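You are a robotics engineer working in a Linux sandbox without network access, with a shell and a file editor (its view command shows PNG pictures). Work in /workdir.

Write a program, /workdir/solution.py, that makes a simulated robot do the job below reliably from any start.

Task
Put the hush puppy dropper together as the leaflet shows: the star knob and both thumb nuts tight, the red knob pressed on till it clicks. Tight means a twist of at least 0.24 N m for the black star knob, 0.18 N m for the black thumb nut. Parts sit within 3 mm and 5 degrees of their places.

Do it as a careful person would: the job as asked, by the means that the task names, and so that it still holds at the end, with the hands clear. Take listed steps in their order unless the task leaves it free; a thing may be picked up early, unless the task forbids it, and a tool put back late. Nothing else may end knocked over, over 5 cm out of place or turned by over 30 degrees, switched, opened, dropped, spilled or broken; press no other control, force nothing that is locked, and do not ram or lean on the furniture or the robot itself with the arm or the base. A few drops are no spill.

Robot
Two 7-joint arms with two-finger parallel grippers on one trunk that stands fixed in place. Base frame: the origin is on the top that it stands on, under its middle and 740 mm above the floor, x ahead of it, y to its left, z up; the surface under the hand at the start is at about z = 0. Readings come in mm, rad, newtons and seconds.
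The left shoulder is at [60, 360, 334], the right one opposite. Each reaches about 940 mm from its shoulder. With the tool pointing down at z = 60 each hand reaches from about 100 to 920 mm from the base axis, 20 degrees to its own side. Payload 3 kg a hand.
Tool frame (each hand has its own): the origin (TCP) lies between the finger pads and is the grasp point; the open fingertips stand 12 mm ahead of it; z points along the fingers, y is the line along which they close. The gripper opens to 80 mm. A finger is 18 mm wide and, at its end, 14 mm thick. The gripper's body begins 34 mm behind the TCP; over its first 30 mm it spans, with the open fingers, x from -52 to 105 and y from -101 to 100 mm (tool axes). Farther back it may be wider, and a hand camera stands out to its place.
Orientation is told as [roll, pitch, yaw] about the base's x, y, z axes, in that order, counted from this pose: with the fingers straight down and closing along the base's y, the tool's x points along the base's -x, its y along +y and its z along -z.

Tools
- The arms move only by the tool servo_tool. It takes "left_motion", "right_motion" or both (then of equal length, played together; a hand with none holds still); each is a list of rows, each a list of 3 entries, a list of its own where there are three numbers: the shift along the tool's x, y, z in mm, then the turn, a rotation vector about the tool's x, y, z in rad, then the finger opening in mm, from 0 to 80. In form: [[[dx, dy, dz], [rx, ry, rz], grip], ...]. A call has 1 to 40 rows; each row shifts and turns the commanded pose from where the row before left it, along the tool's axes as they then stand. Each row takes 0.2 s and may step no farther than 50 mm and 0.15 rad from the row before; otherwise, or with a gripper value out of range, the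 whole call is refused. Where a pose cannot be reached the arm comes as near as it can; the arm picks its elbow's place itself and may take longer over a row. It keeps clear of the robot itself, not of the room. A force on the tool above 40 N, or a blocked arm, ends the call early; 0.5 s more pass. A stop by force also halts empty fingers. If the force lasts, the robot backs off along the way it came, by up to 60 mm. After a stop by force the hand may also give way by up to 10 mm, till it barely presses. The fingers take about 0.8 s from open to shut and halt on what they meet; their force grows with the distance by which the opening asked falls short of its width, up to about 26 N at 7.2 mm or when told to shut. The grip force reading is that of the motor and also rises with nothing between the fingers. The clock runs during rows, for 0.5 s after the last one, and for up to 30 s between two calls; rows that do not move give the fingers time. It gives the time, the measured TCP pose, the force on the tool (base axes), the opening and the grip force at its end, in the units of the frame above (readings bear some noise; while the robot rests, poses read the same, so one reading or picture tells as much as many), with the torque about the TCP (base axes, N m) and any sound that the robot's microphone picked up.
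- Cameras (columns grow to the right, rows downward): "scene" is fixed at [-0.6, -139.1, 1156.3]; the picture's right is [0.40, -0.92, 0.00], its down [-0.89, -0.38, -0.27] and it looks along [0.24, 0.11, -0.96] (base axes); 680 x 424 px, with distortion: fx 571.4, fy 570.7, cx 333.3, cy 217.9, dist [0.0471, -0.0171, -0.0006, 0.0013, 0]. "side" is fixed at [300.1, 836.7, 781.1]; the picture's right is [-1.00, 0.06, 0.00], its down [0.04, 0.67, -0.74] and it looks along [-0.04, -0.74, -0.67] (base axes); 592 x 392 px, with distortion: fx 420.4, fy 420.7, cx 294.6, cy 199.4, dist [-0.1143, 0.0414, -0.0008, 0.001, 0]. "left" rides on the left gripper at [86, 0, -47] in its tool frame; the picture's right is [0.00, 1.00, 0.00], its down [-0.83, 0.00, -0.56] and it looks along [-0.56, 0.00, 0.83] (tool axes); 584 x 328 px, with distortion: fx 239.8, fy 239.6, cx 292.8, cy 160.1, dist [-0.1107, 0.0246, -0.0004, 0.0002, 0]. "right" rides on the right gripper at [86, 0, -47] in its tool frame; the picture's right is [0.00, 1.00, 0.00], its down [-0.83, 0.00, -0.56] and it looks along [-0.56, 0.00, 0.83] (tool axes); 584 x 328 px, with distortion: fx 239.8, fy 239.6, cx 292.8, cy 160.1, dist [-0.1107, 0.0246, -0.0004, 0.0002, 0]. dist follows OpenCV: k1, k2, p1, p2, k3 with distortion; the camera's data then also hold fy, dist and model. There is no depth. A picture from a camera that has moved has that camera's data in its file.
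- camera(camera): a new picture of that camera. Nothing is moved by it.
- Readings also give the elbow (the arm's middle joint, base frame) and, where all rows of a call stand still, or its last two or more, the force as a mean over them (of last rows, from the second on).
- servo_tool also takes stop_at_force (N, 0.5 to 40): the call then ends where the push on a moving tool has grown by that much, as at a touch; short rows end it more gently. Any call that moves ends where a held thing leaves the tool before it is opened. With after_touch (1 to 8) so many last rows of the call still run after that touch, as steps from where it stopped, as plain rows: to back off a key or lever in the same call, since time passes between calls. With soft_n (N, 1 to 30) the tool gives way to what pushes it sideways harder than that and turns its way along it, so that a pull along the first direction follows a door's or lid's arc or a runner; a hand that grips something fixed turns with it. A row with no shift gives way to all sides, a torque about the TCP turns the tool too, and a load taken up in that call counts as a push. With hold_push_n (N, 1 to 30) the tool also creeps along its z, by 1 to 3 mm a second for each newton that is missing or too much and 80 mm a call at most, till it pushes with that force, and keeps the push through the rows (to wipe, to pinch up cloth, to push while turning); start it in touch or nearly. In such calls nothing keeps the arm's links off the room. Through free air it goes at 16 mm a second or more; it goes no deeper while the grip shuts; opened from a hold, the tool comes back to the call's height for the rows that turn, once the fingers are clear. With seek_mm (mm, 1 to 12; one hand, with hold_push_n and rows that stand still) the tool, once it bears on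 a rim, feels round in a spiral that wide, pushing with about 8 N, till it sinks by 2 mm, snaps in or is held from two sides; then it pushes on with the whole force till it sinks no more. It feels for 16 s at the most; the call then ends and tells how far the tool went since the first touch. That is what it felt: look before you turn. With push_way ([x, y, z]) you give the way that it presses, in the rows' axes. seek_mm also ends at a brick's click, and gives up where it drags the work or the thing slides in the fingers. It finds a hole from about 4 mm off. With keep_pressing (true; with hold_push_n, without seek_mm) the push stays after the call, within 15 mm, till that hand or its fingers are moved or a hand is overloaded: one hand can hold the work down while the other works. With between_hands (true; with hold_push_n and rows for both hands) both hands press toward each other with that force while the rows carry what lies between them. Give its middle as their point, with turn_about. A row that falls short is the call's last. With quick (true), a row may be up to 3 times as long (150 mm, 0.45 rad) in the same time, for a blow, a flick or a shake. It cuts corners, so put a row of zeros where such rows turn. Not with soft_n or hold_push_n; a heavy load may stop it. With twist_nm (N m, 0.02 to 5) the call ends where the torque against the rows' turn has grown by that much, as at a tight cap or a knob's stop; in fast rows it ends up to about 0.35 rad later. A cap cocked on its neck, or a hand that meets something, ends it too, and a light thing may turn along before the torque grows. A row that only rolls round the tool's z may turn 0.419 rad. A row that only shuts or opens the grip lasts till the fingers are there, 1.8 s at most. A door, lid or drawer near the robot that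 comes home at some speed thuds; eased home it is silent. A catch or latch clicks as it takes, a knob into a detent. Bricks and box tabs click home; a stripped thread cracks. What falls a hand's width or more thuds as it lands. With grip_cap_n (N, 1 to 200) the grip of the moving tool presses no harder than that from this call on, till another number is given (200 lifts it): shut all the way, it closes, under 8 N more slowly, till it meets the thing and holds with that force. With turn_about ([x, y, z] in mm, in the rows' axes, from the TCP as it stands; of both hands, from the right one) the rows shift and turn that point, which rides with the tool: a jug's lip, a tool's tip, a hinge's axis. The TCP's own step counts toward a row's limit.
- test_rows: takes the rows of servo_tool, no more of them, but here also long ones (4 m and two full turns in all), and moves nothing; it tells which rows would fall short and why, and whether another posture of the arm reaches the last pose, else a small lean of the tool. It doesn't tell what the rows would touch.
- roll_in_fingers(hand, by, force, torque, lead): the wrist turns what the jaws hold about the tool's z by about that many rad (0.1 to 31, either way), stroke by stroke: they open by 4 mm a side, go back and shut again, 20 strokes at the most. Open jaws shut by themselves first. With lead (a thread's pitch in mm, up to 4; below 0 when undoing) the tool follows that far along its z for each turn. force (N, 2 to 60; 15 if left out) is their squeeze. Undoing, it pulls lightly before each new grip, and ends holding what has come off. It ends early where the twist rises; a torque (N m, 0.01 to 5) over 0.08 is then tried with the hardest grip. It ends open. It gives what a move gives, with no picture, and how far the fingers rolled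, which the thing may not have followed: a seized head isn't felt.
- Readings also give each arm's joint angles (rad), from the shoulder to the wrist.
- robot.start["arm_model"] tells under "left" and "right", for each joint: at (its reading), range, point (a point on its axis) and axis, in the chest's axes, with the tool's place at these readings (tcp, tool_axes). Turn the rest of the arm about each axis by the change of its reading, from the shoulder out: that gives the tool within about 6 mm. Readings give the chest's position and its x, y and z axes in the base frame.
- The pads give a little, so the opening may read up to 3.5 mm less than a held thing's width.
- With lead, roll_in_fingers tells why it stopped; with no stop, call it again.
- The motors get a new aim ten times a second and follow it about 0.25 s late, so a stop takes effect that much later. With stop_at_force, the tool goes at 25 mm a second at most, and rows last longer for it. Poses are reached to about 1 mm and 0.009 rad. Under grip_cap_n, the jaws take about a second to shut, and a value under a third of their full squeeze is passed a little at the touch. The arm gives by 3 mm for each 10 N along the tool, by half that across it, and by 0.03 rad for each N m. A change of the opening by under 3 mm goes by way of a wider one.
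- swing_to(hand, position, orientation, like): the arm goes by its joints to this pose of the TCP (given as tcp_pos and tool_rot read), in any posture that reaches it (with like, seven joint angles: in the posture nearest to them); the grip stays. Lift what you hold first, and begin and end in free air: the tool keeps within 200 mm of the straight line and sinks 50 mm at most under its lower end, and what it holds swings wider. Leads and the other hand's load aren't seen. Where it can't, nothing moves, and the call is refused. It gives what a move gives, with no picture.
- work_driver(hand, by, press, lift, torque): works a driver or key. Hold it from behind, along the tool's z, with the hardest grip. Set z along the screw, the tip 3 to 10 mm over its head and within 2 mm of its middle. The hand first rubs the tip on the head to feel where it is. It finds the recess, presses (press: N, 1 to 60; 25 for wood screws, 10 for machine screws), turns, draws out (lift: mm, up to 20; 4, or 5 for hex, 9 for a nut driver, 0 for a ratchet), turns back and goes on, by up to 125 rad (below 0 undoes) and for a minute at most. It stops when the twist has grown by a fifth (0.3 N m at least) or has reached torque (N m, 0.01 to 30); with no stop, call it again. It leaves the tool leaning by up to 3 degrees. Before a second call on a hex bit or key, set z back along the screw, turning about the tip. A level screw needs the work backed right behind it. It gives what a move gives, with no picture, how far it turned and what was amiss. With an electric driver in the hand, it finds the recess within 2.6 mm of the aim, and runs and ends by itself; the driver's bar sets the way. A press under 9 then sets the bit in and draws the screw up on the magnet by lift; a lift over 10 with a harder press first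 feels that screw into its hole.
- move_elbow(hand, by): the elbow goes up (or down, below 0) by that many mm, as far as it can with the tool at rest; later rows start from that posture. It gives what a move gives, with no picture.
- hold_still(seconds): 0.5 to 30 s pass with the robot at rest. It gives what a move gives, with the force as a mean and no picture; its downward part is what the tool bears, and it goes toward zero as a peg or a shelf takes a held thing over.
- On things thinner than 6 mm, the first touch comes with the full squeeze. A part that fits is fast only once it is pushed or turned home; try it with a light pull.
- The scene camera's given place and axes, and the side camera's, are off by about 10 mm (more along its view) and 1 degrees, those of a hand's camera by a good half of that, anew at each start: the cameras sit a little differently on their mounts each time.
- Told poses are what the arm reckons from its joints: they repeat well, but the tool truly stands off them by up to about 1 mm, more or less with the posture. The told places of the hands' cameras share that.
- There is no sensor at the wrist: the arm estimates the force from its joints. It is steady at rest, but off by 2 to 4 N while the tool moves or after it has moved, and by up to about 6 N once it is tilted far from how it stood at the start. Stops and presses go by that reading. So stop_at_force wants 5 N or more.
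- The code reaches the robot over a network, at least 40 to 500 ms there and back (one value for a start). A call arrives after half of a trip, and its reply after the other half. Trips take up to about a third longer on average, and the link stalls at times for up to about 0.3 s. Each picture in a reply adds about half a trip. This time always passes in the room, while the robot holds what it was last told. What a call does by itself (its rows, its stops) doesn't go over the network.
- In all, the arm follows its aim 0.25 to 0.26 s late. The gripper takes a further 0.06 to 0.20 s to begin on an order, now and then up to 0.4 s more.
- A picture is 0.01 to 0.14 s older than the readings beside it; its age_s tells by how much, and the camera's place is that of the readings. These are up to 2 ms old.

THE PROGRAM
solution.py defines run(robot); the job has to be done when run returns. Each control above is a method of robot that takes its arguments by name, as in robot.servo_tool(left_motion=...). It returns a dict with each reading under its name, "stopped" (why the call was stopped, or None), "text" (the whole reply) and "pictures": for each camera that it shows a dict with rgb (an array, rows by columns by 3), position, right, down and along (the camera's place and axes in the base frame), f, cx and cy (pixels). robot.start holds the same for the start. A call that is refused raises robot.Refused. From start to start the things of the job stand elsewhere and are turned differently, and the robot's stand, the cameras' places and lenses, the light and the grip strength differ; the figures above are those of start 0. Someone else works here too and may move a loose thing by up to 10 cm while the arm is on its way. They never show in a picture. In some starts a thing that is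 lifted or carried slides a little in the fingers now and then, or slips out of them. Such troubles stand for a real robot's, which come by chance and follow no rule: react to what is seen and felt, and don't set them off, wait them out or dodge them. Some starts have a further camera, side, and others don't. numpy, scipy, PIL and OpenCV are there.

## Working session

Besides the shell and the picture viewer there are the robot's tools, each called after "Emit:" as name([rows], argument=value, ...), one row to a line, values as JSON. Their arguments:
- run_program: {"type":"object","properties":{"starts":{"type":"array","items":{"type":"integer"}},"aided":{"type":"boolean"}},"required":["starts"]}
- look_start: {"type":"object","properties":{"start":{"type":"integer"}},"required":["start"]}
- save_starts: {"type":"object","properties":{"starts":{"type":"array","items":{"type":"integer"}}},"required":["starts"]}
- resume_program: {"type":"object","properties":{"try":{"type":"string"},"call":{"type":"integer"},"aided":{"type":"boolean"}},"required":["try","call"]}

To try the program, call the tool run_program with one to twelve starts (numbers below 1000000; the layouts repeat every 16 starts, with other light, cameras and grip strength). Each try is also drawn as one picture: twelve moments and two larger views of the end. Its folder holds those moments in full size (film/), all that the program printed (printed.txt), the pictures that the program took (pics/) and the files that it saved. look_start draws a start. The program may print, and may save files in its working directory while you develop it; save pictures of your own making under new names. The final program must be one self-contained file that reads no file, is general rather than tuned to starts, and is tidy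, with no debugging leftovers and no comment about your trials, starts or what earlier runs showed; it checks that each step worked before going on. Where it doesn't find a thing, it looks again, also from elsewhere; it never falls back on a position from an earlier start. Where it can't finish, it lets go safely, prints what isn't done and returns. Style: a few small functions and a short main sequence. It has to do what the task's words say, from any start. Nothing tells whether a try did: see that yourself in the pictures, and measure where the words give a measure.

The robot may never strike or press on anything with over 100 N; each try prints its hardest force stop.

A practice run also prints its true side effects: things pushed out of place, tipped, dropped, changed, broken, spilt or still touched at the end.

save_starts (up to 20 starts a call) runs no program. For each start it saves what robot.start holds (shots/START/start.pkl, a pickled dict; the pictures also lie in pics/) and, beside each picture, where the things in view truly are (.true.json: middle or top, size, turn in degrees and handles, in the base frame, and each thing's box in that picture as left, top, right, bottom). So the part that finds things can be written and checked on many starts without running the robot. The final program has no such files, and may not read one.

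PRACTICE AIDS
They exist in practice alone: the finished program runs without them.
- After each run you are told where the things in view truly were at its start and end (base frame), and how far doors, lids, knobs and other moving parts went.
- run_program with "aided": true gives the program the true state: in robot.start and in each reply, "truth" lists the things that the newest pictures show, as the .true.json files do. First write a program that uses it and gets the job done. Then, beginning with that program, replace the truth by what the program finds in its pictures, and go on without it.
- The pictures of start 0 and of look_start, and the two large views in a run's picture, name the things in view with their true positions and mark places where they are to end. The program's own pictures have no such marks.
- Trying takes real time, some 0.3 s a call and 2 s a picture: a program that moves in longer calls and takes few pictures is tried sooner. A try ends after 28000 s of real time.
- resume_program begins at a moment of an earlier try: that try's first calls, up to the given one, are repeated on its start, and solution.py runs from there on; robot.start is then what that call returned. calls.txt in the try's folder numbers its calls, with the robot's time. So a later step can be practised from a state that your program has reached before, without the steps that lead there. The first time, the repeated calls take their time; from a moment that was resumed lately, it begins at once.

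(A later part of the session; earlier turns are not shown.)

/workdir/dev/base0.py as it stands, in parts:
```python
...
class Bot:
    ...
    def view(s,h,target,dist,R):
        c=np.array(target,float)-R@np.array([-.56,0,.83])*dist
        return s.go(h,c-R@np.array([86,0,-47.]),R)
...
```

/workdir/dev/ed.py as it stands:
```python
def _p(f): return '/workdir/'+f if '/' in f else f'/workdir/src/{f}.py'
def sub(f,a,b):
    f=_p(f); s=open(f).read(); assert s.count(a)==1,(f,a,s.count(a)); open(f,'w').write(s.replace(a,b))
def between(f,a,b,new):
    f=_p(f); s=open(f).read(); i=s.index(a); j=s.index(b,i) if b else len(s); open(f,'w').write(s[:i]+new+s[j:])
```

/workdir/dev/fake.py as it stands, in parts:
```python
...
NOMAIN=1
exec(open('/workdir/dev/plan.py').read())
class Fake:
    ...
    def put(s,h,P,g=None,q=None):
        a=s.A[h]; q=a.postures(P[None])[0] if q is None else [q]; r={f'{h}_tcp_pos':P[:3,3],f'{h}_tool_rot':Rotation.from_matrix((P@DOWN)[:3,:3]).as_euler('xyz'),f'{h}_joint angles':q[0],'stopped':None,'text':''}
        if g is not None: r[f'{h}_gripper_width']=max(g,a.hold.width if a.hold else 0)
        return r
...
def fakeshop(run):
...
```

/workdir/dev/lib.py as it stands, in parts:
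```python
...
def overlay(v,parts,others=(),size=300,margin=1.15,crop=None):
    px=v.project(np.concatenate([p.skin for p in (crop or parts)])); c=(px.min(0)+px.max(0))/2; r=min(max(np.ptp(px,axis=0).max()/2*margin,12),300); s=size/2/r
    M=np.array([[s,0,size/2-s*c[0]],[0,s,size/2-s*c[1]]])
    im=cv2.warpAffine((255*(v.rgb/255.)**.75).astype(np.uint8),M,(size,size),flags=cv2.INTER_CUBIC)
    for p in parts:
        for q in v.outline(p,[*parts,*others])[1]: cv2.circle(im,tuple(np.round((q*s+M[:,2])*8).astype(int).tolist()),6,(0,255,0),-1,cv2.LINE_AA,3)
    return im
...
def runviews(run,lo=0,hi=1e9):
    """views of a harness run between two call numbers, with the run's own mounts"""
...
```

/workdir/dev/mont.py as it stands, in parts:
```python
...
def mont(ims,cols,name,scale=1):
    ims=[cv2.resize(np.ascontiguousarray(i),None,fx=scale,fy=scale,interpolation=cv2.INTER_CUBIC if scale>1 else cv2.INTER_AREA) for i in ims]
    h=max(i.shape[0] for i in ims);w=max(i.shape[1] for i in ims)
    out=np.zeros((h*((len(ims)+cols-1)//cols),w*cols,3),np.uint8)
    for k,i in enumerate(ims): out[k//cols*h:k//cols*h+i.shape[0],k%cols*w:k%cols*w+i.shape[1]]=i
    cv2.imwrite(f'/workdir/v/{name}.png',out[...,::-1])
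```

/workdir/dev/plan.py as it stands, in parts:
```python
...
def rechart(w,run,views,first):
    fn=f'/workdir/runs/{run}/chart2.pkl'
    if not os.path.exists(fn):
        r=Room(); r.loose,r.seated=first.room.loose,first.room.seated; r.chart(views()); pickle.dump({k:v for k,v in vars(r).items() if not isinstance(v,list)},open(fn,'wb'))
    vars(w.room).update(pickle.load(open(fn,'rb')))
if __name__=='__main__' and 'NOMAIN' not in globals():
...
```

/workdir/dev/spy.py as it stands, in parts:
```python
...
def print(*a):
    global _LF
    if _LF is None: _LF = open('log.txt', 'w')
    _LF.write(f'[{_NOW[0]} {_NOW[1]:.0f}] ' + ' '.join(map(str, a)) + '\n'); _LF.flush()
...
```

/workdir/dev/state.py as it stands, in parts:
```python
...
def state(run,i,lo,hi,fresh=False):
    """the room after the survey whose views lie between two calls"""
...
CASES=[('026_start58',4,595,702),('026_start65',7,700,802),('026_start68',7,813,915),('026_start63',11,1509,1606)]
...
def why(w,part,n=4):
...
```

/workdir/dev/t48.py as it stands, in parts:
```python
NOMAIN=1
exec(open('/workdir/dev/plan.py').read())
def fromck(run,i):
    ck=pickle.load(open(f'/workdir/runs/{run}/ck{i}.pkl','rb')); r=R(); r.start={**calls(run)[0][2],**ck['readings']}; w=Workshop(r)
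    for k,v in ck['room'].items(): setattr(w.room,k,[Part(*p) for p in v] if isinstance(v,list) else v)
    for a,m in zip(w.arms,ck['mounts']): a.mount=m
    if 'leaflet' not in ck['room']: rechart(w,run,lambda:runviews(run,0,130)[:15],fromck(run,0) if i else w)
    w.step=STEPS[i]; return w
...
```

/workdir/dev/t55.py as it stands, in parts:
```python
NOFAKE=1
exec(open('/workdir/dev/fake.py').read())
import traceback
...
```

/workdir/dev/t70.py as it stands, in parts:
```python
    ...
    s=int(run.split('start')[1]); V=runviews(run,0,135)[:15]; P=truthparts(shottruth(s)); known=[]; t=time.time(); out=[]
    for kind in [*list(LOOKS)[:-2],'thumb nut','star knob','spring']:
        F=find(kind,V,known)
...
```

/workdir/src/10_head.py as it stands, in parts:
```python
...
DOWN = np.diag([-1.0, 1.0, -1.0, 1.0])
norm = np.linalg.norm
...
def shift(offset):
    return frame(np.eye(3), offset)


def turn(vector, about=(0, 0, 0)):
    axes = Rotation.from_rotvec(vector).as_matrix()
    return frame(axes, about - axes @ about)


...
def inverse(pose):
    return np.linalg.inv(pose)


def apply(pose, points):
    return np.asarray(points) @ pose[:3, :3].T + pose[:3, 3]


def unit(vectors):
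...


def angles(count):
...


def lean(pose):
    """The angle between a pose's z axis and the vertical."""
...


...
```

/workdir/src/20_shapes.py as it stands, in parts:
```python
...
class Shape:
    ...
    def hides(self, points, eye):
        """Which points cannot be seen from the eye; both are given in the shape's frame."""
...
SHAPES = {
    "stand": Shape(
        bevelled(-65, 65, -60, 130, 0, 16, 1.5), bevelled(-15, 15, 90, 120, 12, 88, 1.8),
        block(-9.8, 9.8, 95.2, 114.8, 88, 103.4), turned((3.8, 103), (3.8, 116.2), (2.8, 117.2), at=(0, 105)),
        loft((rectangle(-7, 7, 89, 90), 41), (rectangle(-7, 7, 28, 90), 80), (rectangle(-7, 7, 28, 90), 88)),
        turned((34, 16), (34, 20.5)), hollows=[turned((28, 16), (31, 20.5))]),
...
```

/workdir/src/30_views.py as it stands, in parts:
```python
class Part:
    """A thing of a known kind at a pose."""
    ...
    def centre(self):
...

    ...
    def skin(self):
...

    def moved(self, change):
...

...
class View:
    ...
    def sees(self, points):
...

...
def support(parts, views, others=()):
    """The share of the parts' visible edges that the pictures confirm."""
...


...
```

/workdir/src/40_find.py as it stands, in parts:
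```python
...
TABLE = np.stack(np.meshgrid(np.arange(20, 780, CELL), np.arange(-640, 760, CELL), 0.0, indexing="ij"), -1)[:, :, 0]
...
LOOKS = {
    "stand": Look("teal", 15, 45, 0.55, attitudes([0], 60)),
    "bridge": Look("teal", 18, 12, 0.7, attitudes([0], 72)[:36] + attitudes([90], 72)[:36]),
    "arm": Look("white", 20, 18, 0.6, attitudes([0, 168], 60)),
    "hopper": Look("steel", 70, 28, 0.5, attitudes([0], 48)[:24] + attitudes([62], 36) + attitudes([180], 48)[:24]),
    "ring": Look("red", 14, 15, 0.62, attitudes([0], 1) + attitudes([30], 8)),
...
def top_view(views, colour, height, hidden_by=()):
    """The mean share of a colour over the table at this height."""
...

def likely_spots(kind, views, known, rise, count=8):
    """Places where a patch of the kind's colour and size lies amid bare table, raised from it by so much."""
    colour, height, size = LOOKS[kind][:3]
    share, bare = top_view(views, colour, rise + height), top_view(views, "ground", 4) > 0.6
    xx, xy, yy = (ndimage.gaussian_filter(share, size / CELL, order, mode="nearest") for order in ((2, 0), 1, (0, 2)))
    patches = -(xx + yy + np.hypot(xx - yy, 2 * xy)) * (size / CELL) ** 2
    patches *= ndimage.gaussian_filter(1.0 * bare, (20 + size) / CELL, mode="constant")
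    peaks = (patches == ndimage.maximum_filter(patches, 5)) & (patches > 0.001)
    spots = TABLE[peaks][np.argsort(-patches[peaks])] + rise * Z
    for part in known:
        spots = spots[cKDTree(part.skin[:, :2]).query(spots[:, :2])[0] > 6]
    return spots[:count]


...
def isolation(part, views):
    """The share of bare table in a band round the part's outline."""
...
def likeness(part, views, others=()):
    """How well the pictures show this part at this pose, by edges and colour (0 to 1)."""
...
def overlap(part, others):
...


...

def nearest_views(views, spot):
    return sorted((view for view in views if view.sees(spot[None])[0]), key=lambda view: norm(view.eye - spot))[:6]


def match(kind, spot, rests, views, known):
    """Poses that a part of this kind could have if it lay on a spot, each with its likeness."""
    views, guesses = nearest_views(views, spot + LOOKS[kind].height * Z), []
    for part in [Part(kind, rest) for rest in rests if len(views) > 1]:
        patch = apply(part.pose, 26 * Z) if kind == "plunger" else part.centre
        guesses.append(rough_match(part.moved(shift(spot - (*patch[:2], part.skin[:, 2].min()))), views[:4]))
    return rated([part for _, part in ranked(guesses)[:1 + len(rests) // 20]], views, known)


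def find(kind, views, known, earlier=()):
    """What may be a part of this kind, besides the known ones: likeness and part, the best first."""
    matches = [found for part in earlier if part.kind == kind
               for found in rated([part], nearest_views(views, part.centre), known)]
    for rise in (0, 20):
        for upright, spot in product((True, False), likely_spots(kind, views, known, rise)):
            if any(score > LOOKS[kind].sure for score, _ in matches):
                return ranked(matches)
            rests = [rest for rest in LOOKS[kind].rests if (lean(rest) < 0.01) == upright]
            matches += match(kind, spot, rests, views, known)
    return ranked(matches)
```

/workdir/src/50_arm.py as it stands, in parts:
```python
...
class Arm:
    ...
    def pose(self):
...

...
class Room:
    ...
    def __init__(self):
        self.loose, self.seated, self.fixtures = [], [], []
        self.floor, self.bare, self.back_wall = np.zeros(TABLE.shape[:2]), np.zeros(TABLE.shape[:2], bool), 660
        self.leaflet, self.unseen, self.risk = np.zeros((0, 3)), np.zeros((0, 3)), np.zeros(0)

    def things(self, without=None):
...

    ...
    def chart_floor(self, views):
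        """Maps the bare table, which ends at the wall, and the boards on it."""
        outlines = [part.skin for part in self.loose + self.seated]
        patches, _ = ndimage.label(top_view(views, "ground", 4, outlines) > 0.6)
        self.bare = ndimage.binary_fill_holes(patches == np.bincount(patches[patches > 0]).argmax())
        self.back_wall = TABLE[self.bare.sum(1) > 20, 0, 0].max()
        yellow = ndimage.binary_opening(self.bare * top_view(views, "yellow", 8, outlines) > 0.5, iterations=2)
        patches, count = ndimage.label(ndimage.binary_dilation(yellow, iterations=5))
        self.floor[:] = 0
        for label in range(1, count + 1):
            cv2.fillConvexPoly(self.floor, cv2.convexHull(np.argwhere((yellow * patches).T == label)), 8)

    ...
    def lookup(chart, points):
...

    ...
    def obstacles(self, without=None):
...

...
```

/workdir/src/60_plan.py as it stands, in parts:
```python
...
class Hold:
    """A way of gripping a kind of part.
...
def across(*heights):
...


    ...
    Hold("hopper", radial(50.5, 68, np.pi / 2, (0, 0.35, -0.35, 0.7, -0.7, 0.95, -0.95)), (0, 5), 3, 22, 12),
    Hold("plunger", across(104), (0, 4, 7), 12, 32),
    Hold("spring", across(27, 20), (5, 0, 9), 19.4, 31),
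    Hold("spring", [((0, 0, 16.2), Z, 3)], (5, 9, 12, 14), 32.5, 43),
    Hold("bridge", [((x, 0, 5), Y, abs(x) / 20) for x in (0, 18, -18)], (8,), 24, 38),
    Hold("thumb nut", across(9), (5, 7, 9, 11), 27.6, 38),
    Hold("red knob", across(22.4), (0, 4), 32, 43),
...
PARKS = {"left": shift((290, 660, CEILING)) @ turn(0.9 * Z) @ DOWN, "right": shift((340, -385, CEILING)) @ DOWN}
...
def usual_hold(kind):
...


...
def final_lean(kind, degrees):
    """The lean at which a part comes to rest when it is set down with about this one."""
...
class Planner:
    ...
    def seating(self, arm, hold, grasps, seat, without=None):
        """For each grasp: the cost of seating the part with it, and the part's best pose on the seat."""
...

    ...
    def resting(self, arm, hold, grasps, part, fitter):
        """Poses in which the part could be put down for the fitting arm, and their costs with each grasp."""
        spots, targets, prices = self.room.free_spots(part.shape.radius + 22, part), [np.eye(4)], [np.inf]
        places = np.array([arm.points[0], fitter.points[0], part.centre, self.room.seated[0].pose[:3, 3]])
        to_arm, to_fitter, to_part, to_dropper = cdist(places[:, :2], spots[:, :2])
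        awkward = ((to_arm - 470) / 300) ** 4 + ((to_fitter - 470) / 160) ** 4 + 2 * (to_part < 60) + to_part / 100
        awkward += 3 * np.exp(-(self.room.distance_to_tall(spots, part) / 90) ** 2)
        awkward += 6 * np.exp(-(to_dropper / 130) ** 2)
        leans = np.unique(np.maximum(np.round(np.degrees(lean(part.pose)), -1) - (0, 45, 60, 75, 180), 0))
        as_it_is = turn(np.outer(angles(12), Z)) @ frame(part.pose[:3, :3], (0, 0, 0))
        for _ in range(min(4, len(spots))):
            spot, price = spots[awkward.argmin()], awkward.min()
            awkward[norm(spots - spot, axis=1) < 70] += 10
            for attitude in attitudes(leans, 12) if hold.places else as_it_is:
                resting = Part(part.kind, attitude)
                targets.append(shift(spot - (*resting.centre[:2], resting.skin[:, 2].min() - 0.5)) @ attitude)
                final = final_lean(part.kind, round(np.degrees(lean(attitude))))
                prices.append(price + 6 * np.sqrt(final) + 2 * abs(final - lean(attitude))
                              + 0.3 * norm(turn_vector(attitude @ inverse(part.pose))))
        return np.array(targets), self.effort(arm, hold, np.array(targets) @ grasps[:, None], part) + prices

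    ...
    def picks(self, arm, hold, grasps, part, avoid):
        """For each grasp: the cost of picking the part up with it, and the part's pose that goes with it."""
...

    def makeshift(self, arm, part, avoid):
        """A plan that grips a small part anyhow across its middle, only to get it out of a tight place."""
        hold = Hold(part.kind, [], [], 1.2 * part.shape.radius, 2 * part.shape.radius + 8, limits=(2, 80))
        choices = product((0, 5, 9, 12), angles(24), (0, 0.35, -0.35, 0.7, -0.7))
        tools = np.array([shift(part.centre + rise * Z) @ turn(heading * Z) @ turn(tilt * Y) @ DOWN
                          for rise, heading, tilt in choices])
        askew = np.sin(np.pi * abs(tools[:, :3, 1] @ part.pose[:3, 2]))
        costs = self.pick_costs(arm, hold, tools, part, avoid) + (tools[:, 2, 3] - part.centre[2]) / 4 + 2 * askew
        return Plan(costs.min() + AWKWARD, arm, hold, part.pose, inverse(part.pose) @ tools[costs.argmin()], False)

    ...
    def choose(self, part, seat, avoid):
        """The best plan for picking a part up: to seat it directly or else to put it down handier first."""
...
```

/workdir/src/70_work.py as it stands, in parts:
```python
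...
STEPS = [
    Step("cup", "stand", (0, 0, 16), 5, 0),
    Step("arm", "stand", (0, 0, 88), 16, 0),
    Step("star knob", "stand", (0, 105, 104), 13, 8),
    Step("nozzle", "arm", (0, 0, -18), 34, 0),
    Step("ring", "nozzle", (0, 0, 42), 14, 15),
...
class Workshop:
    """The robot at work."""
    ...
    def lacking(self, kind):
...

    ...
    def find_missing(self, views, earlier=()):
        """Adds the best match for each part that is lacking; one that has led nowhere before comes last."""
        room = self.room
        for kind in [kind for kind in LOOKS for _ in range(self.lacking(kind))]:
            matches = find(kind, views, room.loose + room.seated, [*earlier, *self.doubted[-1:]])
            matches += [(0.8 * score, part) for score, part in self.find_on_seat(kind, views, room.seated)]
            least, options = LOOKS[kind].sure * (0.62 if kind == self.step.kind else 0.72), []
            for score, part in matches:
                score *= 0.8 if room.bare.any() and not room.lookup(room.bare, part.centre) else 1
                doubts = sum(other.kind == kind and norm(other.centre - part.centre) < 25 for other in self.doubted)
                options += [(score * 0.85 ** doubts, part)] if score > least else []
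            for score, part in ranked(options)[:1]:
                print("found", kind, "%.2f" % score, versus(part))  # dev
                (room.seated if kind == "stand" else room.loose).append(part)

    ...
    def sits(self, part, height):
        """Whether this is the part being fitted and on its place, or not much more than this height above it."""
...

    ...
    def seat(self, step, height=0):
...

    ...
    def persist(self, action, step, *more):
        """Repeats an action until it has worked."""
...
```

```bash
cd /workdir && cat > /tmp/e1.py <<'E'
exec(open('/workdir/dev/ed.py').read())
sub('40_find','def likely_spots(kind, views, known, rise, count=8):','def likely_spots(kind, views, known, rise, chances, count=8):')
sub('40_find','share, bare = top_view(views, colour, rise + height), ','share, bare = chances * top_view(views, colour, rise + height), ')
sub('40_find','''def find(kind, views, known, earlier=()):
    """What may be a part of this kind, besides the known ones: likeness and part, the best first."""
''','''def find(kind, views, known, earlier=(), chances=1):
    """What may be a part of this kind, besides the known ones: likeness and part, the best first.

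    Parts that were seen earlier are tried first; chances weights the cells of the table.
    """
''')
sub('40_find','likely_spots(kind, views, known, rise))','likely_spots(kind, views, known, rise, chances))')
sub('60_plan','''        choices = product((0, 5, 9, 12), angles(24), (0, 0.35, -0.35, 0.7, -0.7))
        tools = np.array([shift(part.centre + rise * Z) @ turn(heading * Z) @ turn(tilt * Y) @ DOWN
                          for rise, heading, tilt in choices])
''','''        tilts = turn(list(product((0, 0.2, -0.2), (0, 0.2, -0.2, 0.45, -0.45, 0.75, -0.75), [0]))) @ DOWN
        tools = np.vstack([shift(part.centre + rise * Z) @ turn(heading * Z) @ tilts
                           for rise, heading in product((0, 5, 9, 13), angles(24))])
''')
sub('50_arm','''        self.floor, self.bare, self.back_wall = np.zeros(TABLE.shape[:2]), np.zeros(TABLE.shape[:2], bool), 660
''','''        self.floor, self.back_wall = np.zeros(TABLE.shape[:2]), 660
        self.bare, self.once_bare = np.zeros((2,) + TABLE.shape[:2], bool)
''')
sub('50_arm','''        self.back_wall = TABLE[self.bare''','''        self.once_bare |= self.bare
        self.back_wall = TABLE[self.bare''')
sub('70_work','''        room = self.room
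        for kind in [kind for kind in LOOKS for _ in range(self.lacking(kind))]:
            matches = find(kind, views, room.loose + room.seated, [*earlier, *self.doubted[-1:]])
''','''        room = self.room
        chances = np.where(room.once_bare == room.once_bare.any(), 1, 0.3)
        for kind in [kind for kind in LOOKS for _ in range(self.lacking(kind))]:
            matches = find(kind, views, room.loose + room.seated, [*earlier, *self.doubted[-1:]], chances)
''')
sub('70_work','score *= 0.8 if room.bare.any() and not room.lookup(room.bare, part.centre) else 1','score *= room.lookup(chances, part.centre) ** 0.2')
sub('dev/plan.py',"    vars(w.room).update(pickle.load(open(fn,'rb')))","    vars(w.room).update(pickle.load(open(fn,'rb'))); w.room.once_bare=w.room.bare.copy()")
E
python3 /tmp/e1.py; rm -f runs/*/state*.pkl; cat > dev/t82.py <<'E'
exec(open('/workdir/dev/state.py').read())
for c in [CASES[1],('026_start65',7,803,908),('026_start65',7,909,1009),('026_start65',7,1010,1107),('026_start65',7,1108,1210),('026_start65',7,1211,1310),('026_start65',7,1311,1407)]:
    t=time.time(); print=lambda *a:a[1]==STEPS[c[1]].kind and builtins.print(*a); w=state(*c); print=builtins.print; part=next((p for p in w.room.loose if p.kind==w.step.kind),None); print(c,time.time()-t)
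    if part: t=time.time(); w.planner.choose(part,w.seat(w.step,w.step.release),[]); print(time.time()-t)
print([(p.kind,p.centre.round()) for p in w.room.loose])
E
export OMP_NUM_THREADS=1 OPENBLAS_NUM_THREADS=1; time python3 dev/t82.py | sed "s/'//g" | cut -c1-260
```

```text
(026_start65, 7, 700, 802) 7.046314239501953
found spring 0.54 at [497.8 122.8   9.6] lean 90.0
(026_start65, 7, 803, 908) 6.902786731719971
choose spring left total inf STAGED fitter right 1.3 tilt 45 world 45 [ 0.  4. 31.]
6.486321210861206
found spring 0.51 at [ 230.5 -207.5   24.8] lean 90.0
(026_start65, 7, 909, 1009) 7.668336629867554
choose spring right total 6.0 direct fitter right 1.3 tilt 45 world 45 [ 0.  6. 26.]
15.032026529312134
(026_start65, 7, 1010, 1107) 7.3619465827941895
found spring 0.48 at [505.5 122.3   6.4] lean 90.0
(026_start65, 7, 1108, 1210) 7.763391494750977
choose spring left total inf STAGED fitter right 1.3 tilt 45 world 45 [ 0.  4. 31.]
6.991255521774292
(026_start65, 7, 1211, 1310) 12.36214280128479
found spring 0.53 at [497.3 124.1  10. ] lean 90.0
(026_start65, 7, 1311, 1407) 7.57648229598999
choose spring left total inf STAGED fitter right 1.2 tilt 45 world 45 [ 0.  4. 31.]
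7.225291728973389
[(bridge, array([311., -36.,  21.])), (red knob, array([ 172., -137.,   21.])), (thumb nut, array([ 226., -221.,    8.])), (thumb nut, array([ 364., -168.,   11.])), (spring, array([502., 140.,  10.]))]
real	1m33.219s
user	1m36.268s
sys	0m1.372s
```

```bash
cd /workdir && cat > dev/t83.py <<'E'
exec(open('/workdir/dev/state.py').read())
I=[]; T=Part('spring',shift((497.6,124.2,9.5))@turn(-.27*Z)@turn(-np.pi/2*X))
w=fromck('026_start65',7); known=[p for p in w.room.loose+w.room.seated if p.kind!='spring']; ch=np.where(w.room.bare,1,.3)
for lo,hi in ((700,802),(803,908),(909,1009),(1010,1107),(1211,1310)):
  V=runviews('026_start65',lo,hi); N=nearest_views(V,T.centre); S=likely_spots('spring',V,known,0,ch,30); d=norm((S-T.centre)[:,:2],axis=1)
  print('rank',d.argmin(),d.min().round(),'like %.2f'%likeness(T,N,known),'sup',[round(float(support([T],[v],known)),2) for v in N],'iso %.2f'%isolation(T,N),[(round(float(s),2),p.centre.round()) for s,p in match('spring',S[d.argmin()],LOOKS['spring'].rests[1:],V,known)])
  I+=[overlay(v,[],known,size=150,margin=2,crop=[T]) for v in N]
mont(I[:18],6,'a')
w=state('026_start65',7,1311,1407); part=w.room.loose[-1]; why(w,part,2)
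E
python3 dev/t83.py | sed "s/'//g" | cut -c1-200
```

```text
rank 12 5.0 like 0.55 sup [0.51, 0.27, 0.32, 0.64, 0.49, 0.52] iso 0.56 [(0.44, array([507., 138.,  10.])), (0.43, array([507., 138.,  11.]))]
rank 3 6.0 like 0.54 sup [0.46, 0.0, 0.37, 0.53, 0.65, 0.46] iso 0.57 [(0.5, array([502., 139.,  10.])), (0.48, array([503., 139.,   8.]))]
rank 11 10.0 like 0.54 sup [0.29, 0.14, 0.52, 0.64, 0.51, 0.53] iso 0.56 [(0.42, array([501., 136.,  14.])), (0.4, array([506., 137.,  10.]))]
rank 16 77.0 like 0.54 sup [0.38, 0.11, 0.18, 0.56, 0.54, 0.63] iso 0.53 [(0.33, array([454.,  56.,  26.])), (0.28, array([450.,  57.,  26.]))]
rank 0 102.0 like 0.49 sup [0.33, 0.0, 0.55, 0.35, 0.63, 0.31] iso 0.55 [(0.36, array([448.,  48.,  19.])), (0.34, array([448.,  44.,  29.]))]
19.4 left [509. 158.  13.] [-0.4 -0.8 -0.3] {reach: 0.4, floor: 102.0, wall: 0.0, solid: 102.0, unseen: 0.0} effort inf
19.4 left [509. 158.  13.] [-0.4 -0.8 -0.3] {reach: 0.4, floor: 102.0, wall: 0.0, solid: 102.0, unseen: 0.0} effort inf
19.4 right [496. 128.  18.] [ 0.3  0.2 -0.9] {reach: 0.3, floor: 102.0, wall: 0.0, solid: 102.0, unseen: 0.0} effort inf
19.4 right [497. 129.  15.] [ 0.3  0.2 -0.9] {reach: 0.3, floor: 102.0, wall: 0.0, solid: 102.0, unseen: 0.0} effort inf
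32.5 left [505. 139.  24.] [-0.3  0.1 -1. ] {reach: 102.0, floor: 0.0, wall: 0.0, solid: 102.0, unseen: 0.0} effort inf
32.5 left [505. 139.  22.] [-0.3  0.1 -1. ] {reach: 102.0, floor: 0.0, wall: 0.0, solid: 102.0, unseen: 0.0} effort inf
32.5 right [502. 140.  24.] [-0.  0. -1.] {reach: 102.0, floor: 0.0, wall: 0.0, solid: 102.0, unseen: 0.0} effort inf
32.5 right [502. 140.  22.] [-0.  0. -1.] {reach: 102.0, floor: 0.0, wall: 0.0, solid: 102.0, unseen: 0.0} effort inf
```

View /workdir/v/a.png

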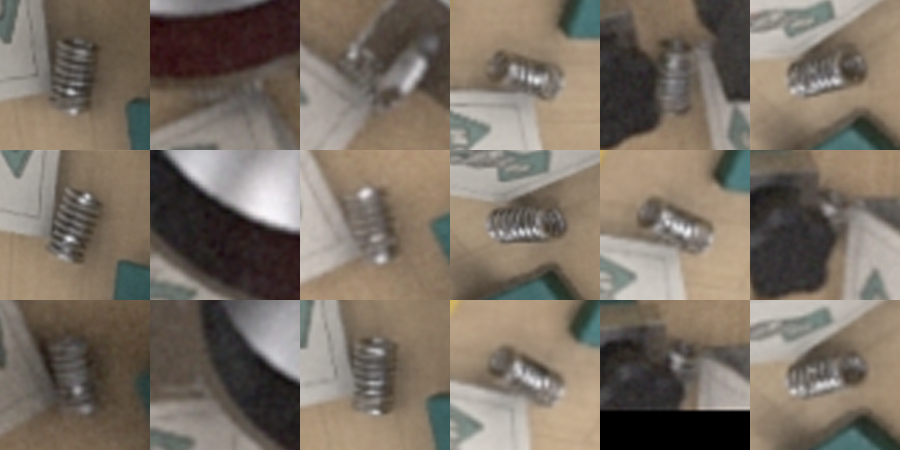

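```bash
cd /workdir && cat > /tmp/e1.py <<'E'
exec(open('/workdir/dev/ed.py').read())
sub('40_find','''    share, bare = chances * top_view(views, colour, rise + height), top_view(views, "ground", 4) > 0.6
''','''    # A part of another colour may lie on the stand's plate.
    taken = [part.skin[part.skin[:, 2] > 18] if part.kind == "stand" and colour != "teal" else part.skin
             for part in known]
    share, bare = chances * top_view(views, colour, rise + height, taken), top_view(views, "ground", 4) > 0.6
''')
sub('40_find','''    for part in known:
        spots = spots[cKDTree(part.skin[:, :2])''','''    for cloud in taken:
        spots = spots[cKDTree(cloud[:, :2])''')
between('40_find','def nearest_views','def match(','''def nearest_views(views, spot, known):
    """The nearest views that show a spot, unhidden by known parts."""
    views = [view for view in views if view.sees(spot[None])[0]]
    hidden = [any(part.hides(spot[None], view.eye)[0] for part in known) for view in views]
    return [views[index] for index in np.lexsort(([norm(view.eye - spot) for view in views], hidden))[:6]]


''')
sub('40_find','spot + LOOKS[kind].height * Z), []','spot + LOOKS[kind].height * Z, known), []')
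sub('40_find','nearest_views(views, part.centre)','nearest_views(views, part.centre, known)')
sub('40_find','The nearest views that show a spot, unhidden by known parts.','The best views of a spot: those in which no known part hides it, the nearest first.')
sub('dev/t83.py','nearest_views(V,T.centre)','nearest_views(V,T.centre,known)')
E
python3 /tmp/e1.py; sed -i '$d' dev/t83.py; export OMP_NUM_THREADS=1 OPENBLAS_NUM_THREADS=1; python3 dev/t83.py | sed "s/'//g" | cut -c1-200; cat dev/t70.py; cat > dev/mc.py <<'E'
# random drops: is there a plan?  mc.py SEED N [kinds]
exec(open('/workdir/dev/state.py').read())
LEANS={'cup':[0,86,180],'star knob':[0,75,180],'nozzle':[74,74,0],'ring':[0],'plunger':[93],'spring':[90],'bridge':[0],'thumb nut':[0,90,180],'red knob':[75],'arm':[0]}
def dropped(seed,kinds=None):
    rng=np.random.default_rng(seed); runs=[f.split('/')[3] for f in sorted(glob.glob('/workdir/runs/02[3-6]*/ck11.pkl'))]
    run=rng.choice(runs); i=rng.choice([j for j,s in enumerate(STEPS) if s.kind in (kinds or LEANS)]); w=fromck(run,i); r=w.room; kind=w.step.kind
    part=next(p for p in r.loose if p.kind==kind); a,b=part.centre,w.seat(w.step)[:3,3]; tree=cKDTree(r.obstacles(part))
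    while True:
        s=rng.uniform(0,.9); p0=a+s*(b-a); d=rng.normal(0,90 if kind in('red knob','spring') else 55,3)*(1,1,0); att=turn(rng.uniform(0,7)*Z)@turn(np.radians(rng.choice(LEANS[kind]))*X); last=None
        for f in np.linspace(0,1,40):
            q=Part(kind,att); q=q.moved(shift((*(p0+f*d-q.centre)[:2],-q.skin[:,2].min()))); q=q.moved(shift(Z*(.5+r.lookup(r.floor,q.skin[q.skin[:,2]<6]).max())))
            ok=tree.query(q.skin)[0].min()>2.5 and r.lookup(r.bare,q.skin).mean()>.8 and not overlap(q,r.things(part))
            if ok: last=q
            elif last: break
        if last: part.pose=last.pose; return run,w,part
if 'NOMC' not in globals():
  for seed in eval(sys.argv[1]):
    run,w,part=dropped(seed,sys.argv[2:]); t=time.time(); print=lambda *a:None
    plan=w.planner.choose(part,w.seat(w.step,w.step.release),[])
    builtins.print(seed,run,part.kind.replace(' ','_'),'%.1f'%plan.cost,'D' if plan.direct else 'S' if plan.hold.places else 'M',part.centre.round(),round(np.degrees(lean(part.pose))),'stand',apply(inverse(w.room.seated[0].pose),part.centre)[:2].round(),'%.0fs'%(time.time()-t),flush=True)
E
(timeout 520 python3 dev/mc.py "range(0,100)" > /tmp/m1 2>&1 & timeout 520 python3 dev/mc.py "range(100,200)" > /tmp/m2 2>&1; wait); cat /tmp/m1 /tmp/m2 | wc -l; cat /tmp/m1 /tmp/m2 | awk '$4>20 || $4=="inf"' | sort -k3,3 | sed 's/  */ /g'
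```

```text
rank 3 6.0 like 0.59 sup [0.51, 0.32, 0.64, 0.49, 0.52, 0.55] iso 0.67 [(0.44, array([507., 138.,  10.])), (0.38, array([505., 138.,  15.]))]
rank 3 10.0 like 0.63 sup [0.46, 0.37, 0.53, 0.65, 0.44, 0.61] iso 0.72 [(0.45, array([505., 139.,   8.])), (0.51, array([504., 139.,   7.]))]
rank 2 10.0 like 0.55 sup [0.29, 0.52, 0.64, 0.53, 0.58, 0.14] iso 0.60 [(0.56, array([503., 139.,  10.])), (0.43, array([507., 140.,  11.]))]
rank 12 10.0 like 0.62 sup [0.38, 0.56, 0.54, 0.63, 0.52, 0.57] iso 0.69 [(0.55, array([503., 139.,   9.])), (0.55, array([503., 139.,   9.]))]
rank 10 10.0 like 0.50 sup [0.33, 0.55, 0.35, 0.63, 0.31, 0.37] iso 0.60 [(0.44, array([506., 138.,   7.])), (0.43, array([506., 136.,  10.]))]
exec(open('/workdir/dev/lib.py').read())
for run in sys.argv[1:]:
    s=int(run.split('start')[1]); V=runviews(run,0,135)[:15]; P=truthparts(shottruth(s)); known=[]; t=time.time(); out=[]
    for kind in [*list(LOOKS)[:-2],'thumb nut','star knob','spring']:
        F=find(kind,V,known)
        err=lambda q:min(norm(apply(q.pose,_MID[kind])-p.mid) for p in P if p.kind==kind)
        if not F: out.append(kind+' NONE'); continue
        sc,q=F[0]; known.append(q); p=min([p for p in P if p.kind==kind],key=lambda p:norm(p.mid-q.centre))
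        bad=err(q)>4 or abs(np.degrees(lean(q.pose))-p.tilt)>5
        out.append(f"{sc/LOOKS[kind].sure*100:.0f}"+(f" {kind} BAD {err(q):.0f}mm {np.degrees(lean(q.pose)):.0f}v{p.tilt}" if bad else ''))
    room=Room(); room.loose=known; room.chart(V)
    print(s,'%.0fs'%(time.time()-t),' '.join(out),'bare',room.bare.sum(),'floor',(room.floor>0).sum(),[c.round(2).tolist() for c in map(np.float64,casts(run).values())] if not os.environ.get('NOCAST') else '',flush=True)
146
FileNotFoundError: [Errno 2] No such file or directory: '/workdir/runs/024_start43/ck1.pkl'
FileNotFoundError: [Errno 2] No such file or directory: '/workdir/runs/024_start43/ck8.pkl'
107 023_start37 bridge inf S [330. -44. 13.] 0 stand [-122. 24.] 0s
123 023_start34 bridge inf S [373. 86. 13.] 0 stand [111. 58.] 0s
128 026_start53 bridge inf S [393. -23. 13.] 0 stand [-99. -38.] 0s
131 025_start44 bridge inf S [93. 77. 5.] 0 stand [ -49. -136.] 1s
148 023_start37 bridge inf S [405. -13. 13.] 0 stand [-89. -51.] 0s
15 026_start67 bridge inf S [377. 115. 5.] 0 stand [86. 32.] 0s
23 023_start34 bridge inf S [314. 87. 13.] 0 stand [111. -0.] 0s
37 023_start38 bridge inf S [311. 119. 5.] 0 stand [ 90. -26.] 0s
113 023_start43 cup 22.6 S [238. -76. 24.] 180 stand [223. -96.] 3s
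127 025_start46 cup 24.8 S [329. 75. 24.] 180 stand [135. 13.] 3s
149 023_start45 cup 21.8 S [ 331. -195. 24.] 180 stand [365. 14.] 3s
150 025_start46 cup 26.6 M [ 338. -145. 24.] 180 stand [349. 62.] 5s
162 025_start46 cup 25.7 S [ 353. -172. 24.] 180 stand [373. 82.] 11s
164 025_start47 cup 30.8 M [ 480. -464. 28.] 86 stand [458. 84.] 4s
29 026_start67 cup 26.9 M [396. 87. 36.] 86 stand [113. 51.] 7s
34 023_start35 cup 23.1 S [358. 105. 24.] 180 stand [95. 13.] 3s
53 026_start54 cup 27.1 M [405. 35. 24.] 180 stand [161. 77.] 3s
 run=rng.choice(runs); i=rng.choice([j for j,s in enumerate(STEPS) if s.kind in (kinds or LEANS)]); w=fromck(run,i); r=w.room; kind=w.step.kind
 run=rng.choice(runs); i=rng.choice([j for j,s in enumerate(STEPS) if s.kind in (kinds or LEANS)]); w=fromck(run,i); r=w.room; kind=w.step.kind
 File "/workdir/dev/mc.py", line 6, in dropped
 File "/workdir/dev/mc.py", line 6, in dropped
 File "<string>", line 4, in fromck
 File "<string>", line 4, in fromck
1 025_start44 plunger inf S [459. -56. 13.] 93 stand [ 5. 250.] 3s
109 025_start47 plunger inf S [ 370. -114. 21.] 93 stand [99. 13.] 3s
151 026_start53 plunger inf S [420. 6. 21.] 93 stand [-71. -64.] 3s
161 026_start68 plunger inf S [399. 87. 21.] 93 stand [113. 54.] 3s
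165 025_start49 plunger inf S [421. -3. 21.] 93 stand [218. 75.] 3s
169 026_start63 plunger inf S [257. 11. 13.] 93 stand [-37. -85.] 4s
26 026_start61 plunger inf S [449. 64. 13.] 93 stand [103. 123.] 4s
38 023_start42 plunger inf S [459. 94. 21.] 93 stand [111. 145.] 3s
39 026_start68 plunger inf S [407. 75. 21.] 93 stand [126. 62.] 3s
6 025_start39 plunger inf S [397. 92. 21.] 93 stand [-71. -81.] 2s
Traceback (most recent call last):
Traceback (most recent call last):
147 023_start35 red_knob 29.0 M [297. 109. 15.] 75 stand [ 92. -47.] 5s
153 025_start56 red_knob 31.3 M [226. 10. 15.] 75 stand [-94. -9.] 4s
4 026_start53 red_knob 28.4 M [279. -2. 23.] 75 stand [-81. 73.] 5s
41 025_start50 red_knob 39.1 M [363. 108. 22.] 75 stand [88. 47.] 5s
51 025_start32 red_knob 29.8 M [142. -14. 15.] 75 stand [ 36. -130.] 7s
143 026_start67 ring 28.7 M [363. 44. 10.] 0 stand [156. 17.] 4s
19 025_start49 ring 28.6 M [366. 47. 10.] 0 stand [168. 20.] 3s
33 026_start63 ring inf S [ 385. -118. 10.] 0 stand [106. 29.] 3s
138 025_start50 spring 27.9 M [295. 65. 18.] 90 stand [133. -18.] 12s
145 025_start46 spring inf S [47. 55. 10.] 90 stand [ 208. -259.] 11s
45 026_start67 spring 21.7 S [256. 225. 10.] 90 stand [-25. -88.] 10s
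12 025_start49 star_knob 22.5 S [229. 231. 12.] 180 stand [ -16. -117.] 5s
152 025_start56 star_knob 22.4 S [173. -39. 12.] 180 stand [-142. 45.] 13s
157 023_start34 star_knob 28.8 M [394. 112. 18.] 75 stand [84. 79.] 4s
2 026_start61 star_knob 23.5 S [318. 66. 12.] 180 stand [105. -11.] 2s
54 023_start45 star_knob 23.3 S [325. 69. 12.] 180 stand [100. -4.] 3s
100 026_start54 thumb_nut 28.9 M [372. 319. 14.] 180 stand [-115. 7.] 4s
117 023_start38 thumb_nut 36.1 S [154. 285. 6.] 180 stand [ -52. -204.] 4s
122 026_start61 thumb_nut inf S [334. 91. 8.] 0 stand [80. 9.] 5s
13 026_start63 thumb_nut 30.4 M [ 360. -115. 22.] 90 stand [100. 4.] 6s
146 026_start63 thumb_nut 20.6 S [ 356. -195. 14.] 180 stand [177. -10.] 7s
17 026_start53 thumb_nut 20.7 S [ 362. -343. 6.] 180 stand [-420. -17.] 8s
170 026_start57 thumb_nut 31.3 M [326. 132. 14.] 90 stand [ 78. -24.] 7s
28 025_start50 thumb_nut 39.7 M [234. 234. 6.] 180 stand [-34. -85.] 6s
40 025_start47 thumb_nut 29.6 M [ 319. -124. 14.] 180 stand [103. -38.] 7s
42 023_start37 thumb_nut 22.3 S [258. -1. 14.] 180 stand [-80. 97.] 8s
47 023_start37 thumb_nut 20.8 S [ 194. -110. 6.] 180 stand [-190. 159.] 7s
5 025_start56 thumb_nut 28.5 M [190. 1. 14.] 90 stand [-102. 28.] 5s
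55 026_start68 thumb_nut 27.5 M [283. 341. 22.] 90 stand [-142. -58.] 8s
```

```bash
cd /workdir && cat /tmp/m1 /tmp/m2 | awk '/stand/{n[$3]++; if($4=="inf")f[$3]++} END{for(k in n)printf "%s %d/%d; ",k,f[k],n[k]}'; sed -i "s/02\[3-6\]\*\/ck11/02[356]*\/ck11/" dev/mc.py; cat > /tmp/e1.py <<'E'
exec(open('/workdir/dev/ed.py').read())
sub('60_plan','''    Hold("plunger", across(104), (0, 4, 7), 12, 32),
''','''    Hold("plunger", across(104), (0, 4, 7), 12, 32),
    Hold("plunger", [((0, 0, z), X, 4) for z in (44, 70, 90, 110)], (3, 7, 10), 12, 24),
''')
sub('60_plan','''    Hold("thumb nut", across(9)''','''    Hold("bridge", [((x, 0, 5), Y, 4 + abs(x) / 20) for x in range(-75, 76, 25)], (8, 11), 24, 34),
    Hold("bridge", [((x, 0, 5), Z, 4 + abs(x) / 20) for x in range(-60, 61, 40)], (5, 12), 10, 22),
    Hold("thumb nut", across(9)''')
E
python3 /tmp/e1.py; cat > dev/mc.sh <<'E'
export OMP_NUM_THREADS=1 OPENBLAS_NUM_THREADS=1; cd /workdir; n=$1; shift
(timeout 540 python3 dev/mc.py "range(0,$n)" "$@" > /tmp/m1 2>&1 & timeout 540 python3 dev/mc.py "range(100,100+$n)" "$@" > /tmp/m2 2>&1; wait)
cat /tmp/m1 /tmp/m2 | awk '/stand/{n[$3]++; if($4=="inf"||$4>100)f[$3]++} END{for(k in n)printf "%s %d/%d; ",k,f[k],n[k]; print ""}'; cat /tmp/m1 /tmp/m2 | awk '$4>40 || $4=="inf"' | sort -k3,3 | sed 's/  */ /g'
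E
bash dev/mc.sh 40 bridge plunger
```

```text
red_knob 0/14; ring 1/9; arm 0/14; plunger 10/10; thumb_nut 1/30; cup 0/12; bridge 8/15; spring 1/10; nozzle 0/7; star_knob 0/7; plunger 8/33; bridge 4/47; 
1 025_start44 bridge inf S [ 249. -105. 13.] 0 stand [96. 55.] 1s
15 026_start67 bridge inf S [377. 115. 5.] 0 stand [86. 32.] 1s
16 025_start47 bridge inf S [379. -96. 13.] 0 stand [82. 26.] 1s
37 023_start38 bridge inf S [311. 119. 5.] 0 stand [ 90. -26.] 1s
12 025_start50 plunger inf S [444. 109. 13.] 93 stand [ 84. 129.] 4s
126 023_start43 plunger inf S [412. 20. 21.] 93 stand [125. 75.] 5s
136 026_start68 plunger inf S [427. 105. 21.] 93 stand [96. 82.] 4s
24 025_start32 plunger inf S [326. -49. 21.] 93 stand [86. 52.] 4s
26 026_start61 plunger inf S [449. 64. 13.] 93 stand [103. 123.] 5s
32 026_start63 plunger inf S [ 390. -107. 21.] 93 stand [95. 35.] 5s
35 023_start37 plunger inf S [472. 43. 21.] 93 stand [ -32. -116.] 5s
36 025_start32 plunger inf S [347. -54. 21.] 93 stand [93. 72.] 5s
```

```bash
cd /workdir && cat /tmp/m1 /tmp/m2 | grep plunger | grep -v inf | sed 's/  */ /g' | head -12; cat > dev/t83.py <<'E'
NOMC=1
exec(open('/workdir/dev/mc.py').read())
print([(d,round(np.degrees(final_lean('plunger',d)))) for d in (0,45,80,90,100)], SHAPES['plunger'].centre)
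run,w,part=dropped(1,['plunger']); 
for L in (93,95,75):
  q=Part('plunger',turn(np.radians(L)*X)); part.pose=shift((200,-100,-q.skin[:,2].min()+.5))@turn(1*Z)@q.pose
  hold=usual_hold('plunger'); G,c=hold.grasps
  for arm in w.arms[1:]:
    pk,_=w.planner.picks(arm,hold,G,part,[]); st,_=w.planner.seating(arm,hold,G,w.seat(w.step),part)
    print(L,arm.side,[(round(np.degrees(np.arctan2(g[2,0],-g[2,2]))),round(norm(g[:3,3]-104*Z)),round(float(a),1),round(float(b),1)) for g,a,b in zip(G,pk,st) if abs(np.arctan2(g[2,0],-g[2,2]))<1.2 and a<99])
E
python3 dev/t83.py
```

```text
2 026_start61 plunger 19.6 S [414. 40. 21.] 93 stand [128. 89.] 8s
3 026_start57 plunger 18.8 S [385. 89. 21.] 93 stand [120. 38.] 11s
8 026_start53 plunger 21.8 S [411. 0. 21.] 93 stand [-76. -55.] 12s
11 023_start38 plunger 19.0 S [379. 26. 21.] 93 stand [173. 54.] 7s
18 026_start63 plunger 19.3 S [ 378. -142. 21.] 93 stand [127. 19.] 9s
19 025_start49 plunger 19.2 S [421. 87. 21.] 93 stand [128. 75.] 8s
20 026_start63 plunger 20.6 S [ 403. -174. 21.] 93 stand [163. 40.] 7s
22 026_start54 plunger 5.6 D [376. 53. 21.] 93 stand [147. 48.] 20s
25 025_start46 plunger 18.2 S [432. -11. 21.] 93 stand [200. 130.] 11s
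29 026_start67 plunger 6.8 D [342. 71. 21.] 93 stand [129. -3.] 16s
30 023_start37 plunger 22.2 S [450. -10. 21.] 93 stand [-85. -95.] 8s
33 026_start63 plunger 12.9 D [ 474. -191. 21.] 93 stand [187. 109.] 10s
[(0, 95), (45, 95), (80, 95), (90, 95), (100, 95)] [ 0.01 -0.   46.49]
93 right []
95 right []
75 right [(-60, 0, 1.1, inf), (-60, 4, 1.0, inf), (-60, 7, 0.9, 1.6), (-45, 0, 0.8, 0.7), (-45, 4, 0.7, 0.4), (-45, 7, 0.7, 0.3), (-30, 0, 2.2, 0.2), (-30, 4, 1.4, 0.1), (-30, 7, 1.1, 0.1), (45, 7, 1.4, 0.3), (60, 0, 1.1, inf), (60, 4, 1.0, inf), (60, 7, 0.9, 1.5), (-38, 0, 1.1, 0.3), (-38, 4, 0.8, 0.2), (-38, 7, 0.7, 0.2), (-22, 7, 2.0, 0.1)]
```

```bash
cd /workdir && cat > dev/mc2.py <<'E'
# random drops, whole recovery without pictures: mc2.py SEEDS [kinds]
NOMC=1
exec(open('/workdir/dev/mc.py').read())
NOFAKE=1
exec(open('/workdir/dev/fake.py').read().split("plan.py').read())")[1])
for seed in eval(sys.argv[1]):
    run,w0,part=dropped(seed,sys.argv[2:]); shop=lambda r:w0; w,f=fakeshop(run); T=time.time(); log=[]
    def print(*a):
        if a[0]=='choose': log.append(f"{a[2][0]}{a[4][0]}{a[3].split()[1]}")
        elif a[0]=='put down': log.append('(%.0f@%.0f)'%(a[1],a[3]))
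        elif a[0]=='cruise' and float(a[3])>4: log.append('CRUISE'+a[3])
        elif a[0].startswith('Setback'): log.append(a[0].split(': ')[1])
    def let_go(arm):
        had=arm.load; Workshop.let_go(w,arm); p=w.room.loose[0]
        if had and not w.sits(p,20):
            z=p.skin[:,2].min(); L=final_lean(p.kind,round(np.degrees(lean(p.pose)))); ax=np.cross(p.pose[:3,2],Z); ax=unit(ax) if norm(ax)>1e-6 else X
            p.pose=turn(ax*(lean(p.pose)-L),p.centre)@p.pose; p.pose=shift((z-p.skin[:,2].min())*Z)@p.pose
    def survey(): raise KeyError
    w.let_go=let_go; w.survey=survey
    for a in w.arms: a.readings.update(f.put(a.side,PARKS[a.side]))
    head=f"{seed} {run} {part.kind} {np.degrees(lean(part.pose)):.0f}"
    try: w.persist(w.place,w.step,[]); res='ok'
    except (Setback,KeyError): res='FAILED'
    builtins.print(head,res,*log,f.worst[:1] or '','%.0fs'%(time.time()-T),flush=True)
E
export OMP_NUM_THREADS=1 OPENBLAS_NUM_THREADS=1; (timeout 500 python3 dev/mc2.py "range(0,100)" > /tmp/m1 2>&1 & timeout 500 python3 dev/mc2.py "range(100,200)" > /tmp/m2 2>&1; wait); cat /tmp/m1 /tmp/m2 | wc -l;  cat /tmp/m1 /tmp/m2 | grep -v -E 'ok [lr]d[0-9.]+ +[0-9]+s' | sort -k3,3 | sed 's/  */ /g' | cut -c1-210
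```

```text
39
/workdir/src/50_arm.py:103: UserWarning: Gimbal lock detected. Setting third angle to zero since it is not possible to uniquely determine all angles.
107 023_start37 bridge 0 ok rd7.4 ['strain right [323. -48. 44.] 1 edge -332 q7 0.10 err 0'] 4s
123 023_start34 bridge 0 ok rS16.1 (7@0) rd6.2 6s
113 023_start43 cup 180 FAILED lS22.6 (25@180) lS23.0 (25@180) lS22.9 (25@180) lS22.9 (25@180) lS22.9 (25@180) lS22.9 (25@180) lS22.9 (25@180) lS22.9 (25@180) lS22.9 (25@180) lS22.9 (25@180) lS22.9 (25@180) lS2
3 026_start57 cup 86 ok rS11.4 (3@45) rd3.2 13s
 reply = getattr(self.robot, tool)(**arguments)
1 025_start44 plunger 93 ok lS21.8 (14@0) ld8.9 25s
109 025_start47 plunger 93 FAILED lSinf no hand can get at the plunger 4s
6 025_start44 plunger 93 FAILED lSinf no hand can get at the plunger 5s
4 026_start53 red knob 75 ok lM28.4 (11@75) rd2.1 15s
7 026_start67 spring 90 ok lS16.6 (11@90) rd3.7 33s
2 026_start61 star knob 180 FAILED rS23.5 (26@180) lS19.8 (25@180) lS19.6 (24@180) lS19.6 (24@180) lS19.6 (24@180) lS19.7 (24@180) lS19.6 (24@180) lS19.7 (24@180) lS19.6 (24@180) lS19.6 (24@180) lS19.6 (24@180)
100 026_start54 thumb nut 180 FAILED lM28.9 (28@180) rS19.2 (24@180) rS18.9 (24@180) rS18.8 (24@180) rS18.9 (24@180) rS18.8 (24@180) rS18.9 (24@180) rS18.8 (24@180) rS18.9 (24@180) rS18.8 (24@180) rS18.9 (24@18
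117 023_start38 thumb nut 180 FAILED rS36.1 (26@180) rS19.0 (24@180) rS18.9 (24@180) rS18.8 (24@180) rS18.9 (24@180) rS18.8 (24@180) rS18.9 (24@180) rS18.8 (24@180) rS18.9 (24@180) rS18.8 (24@180) rS18.9 (24@18
122 026_start61 thumb nut 0 FAILED lSinf no hand can get at the thumb nut 4s
5 025_start56 thumb nut 90 ok lM28.5 (7@90) rd1.2 21s
9 025_start39 thumb nut 180 FAILED lS18.3 (24@180) lS18.4 (24@180) lS18.1 (24@180) lS18.3 (16@135) lS18.2 (23@180) lS18.3 (16@135) lS18.2 (23@180) lS18.3 (16@135) lS18.2 (23@180) lS18.3 (16@135) lS18.2 (23@180)
```

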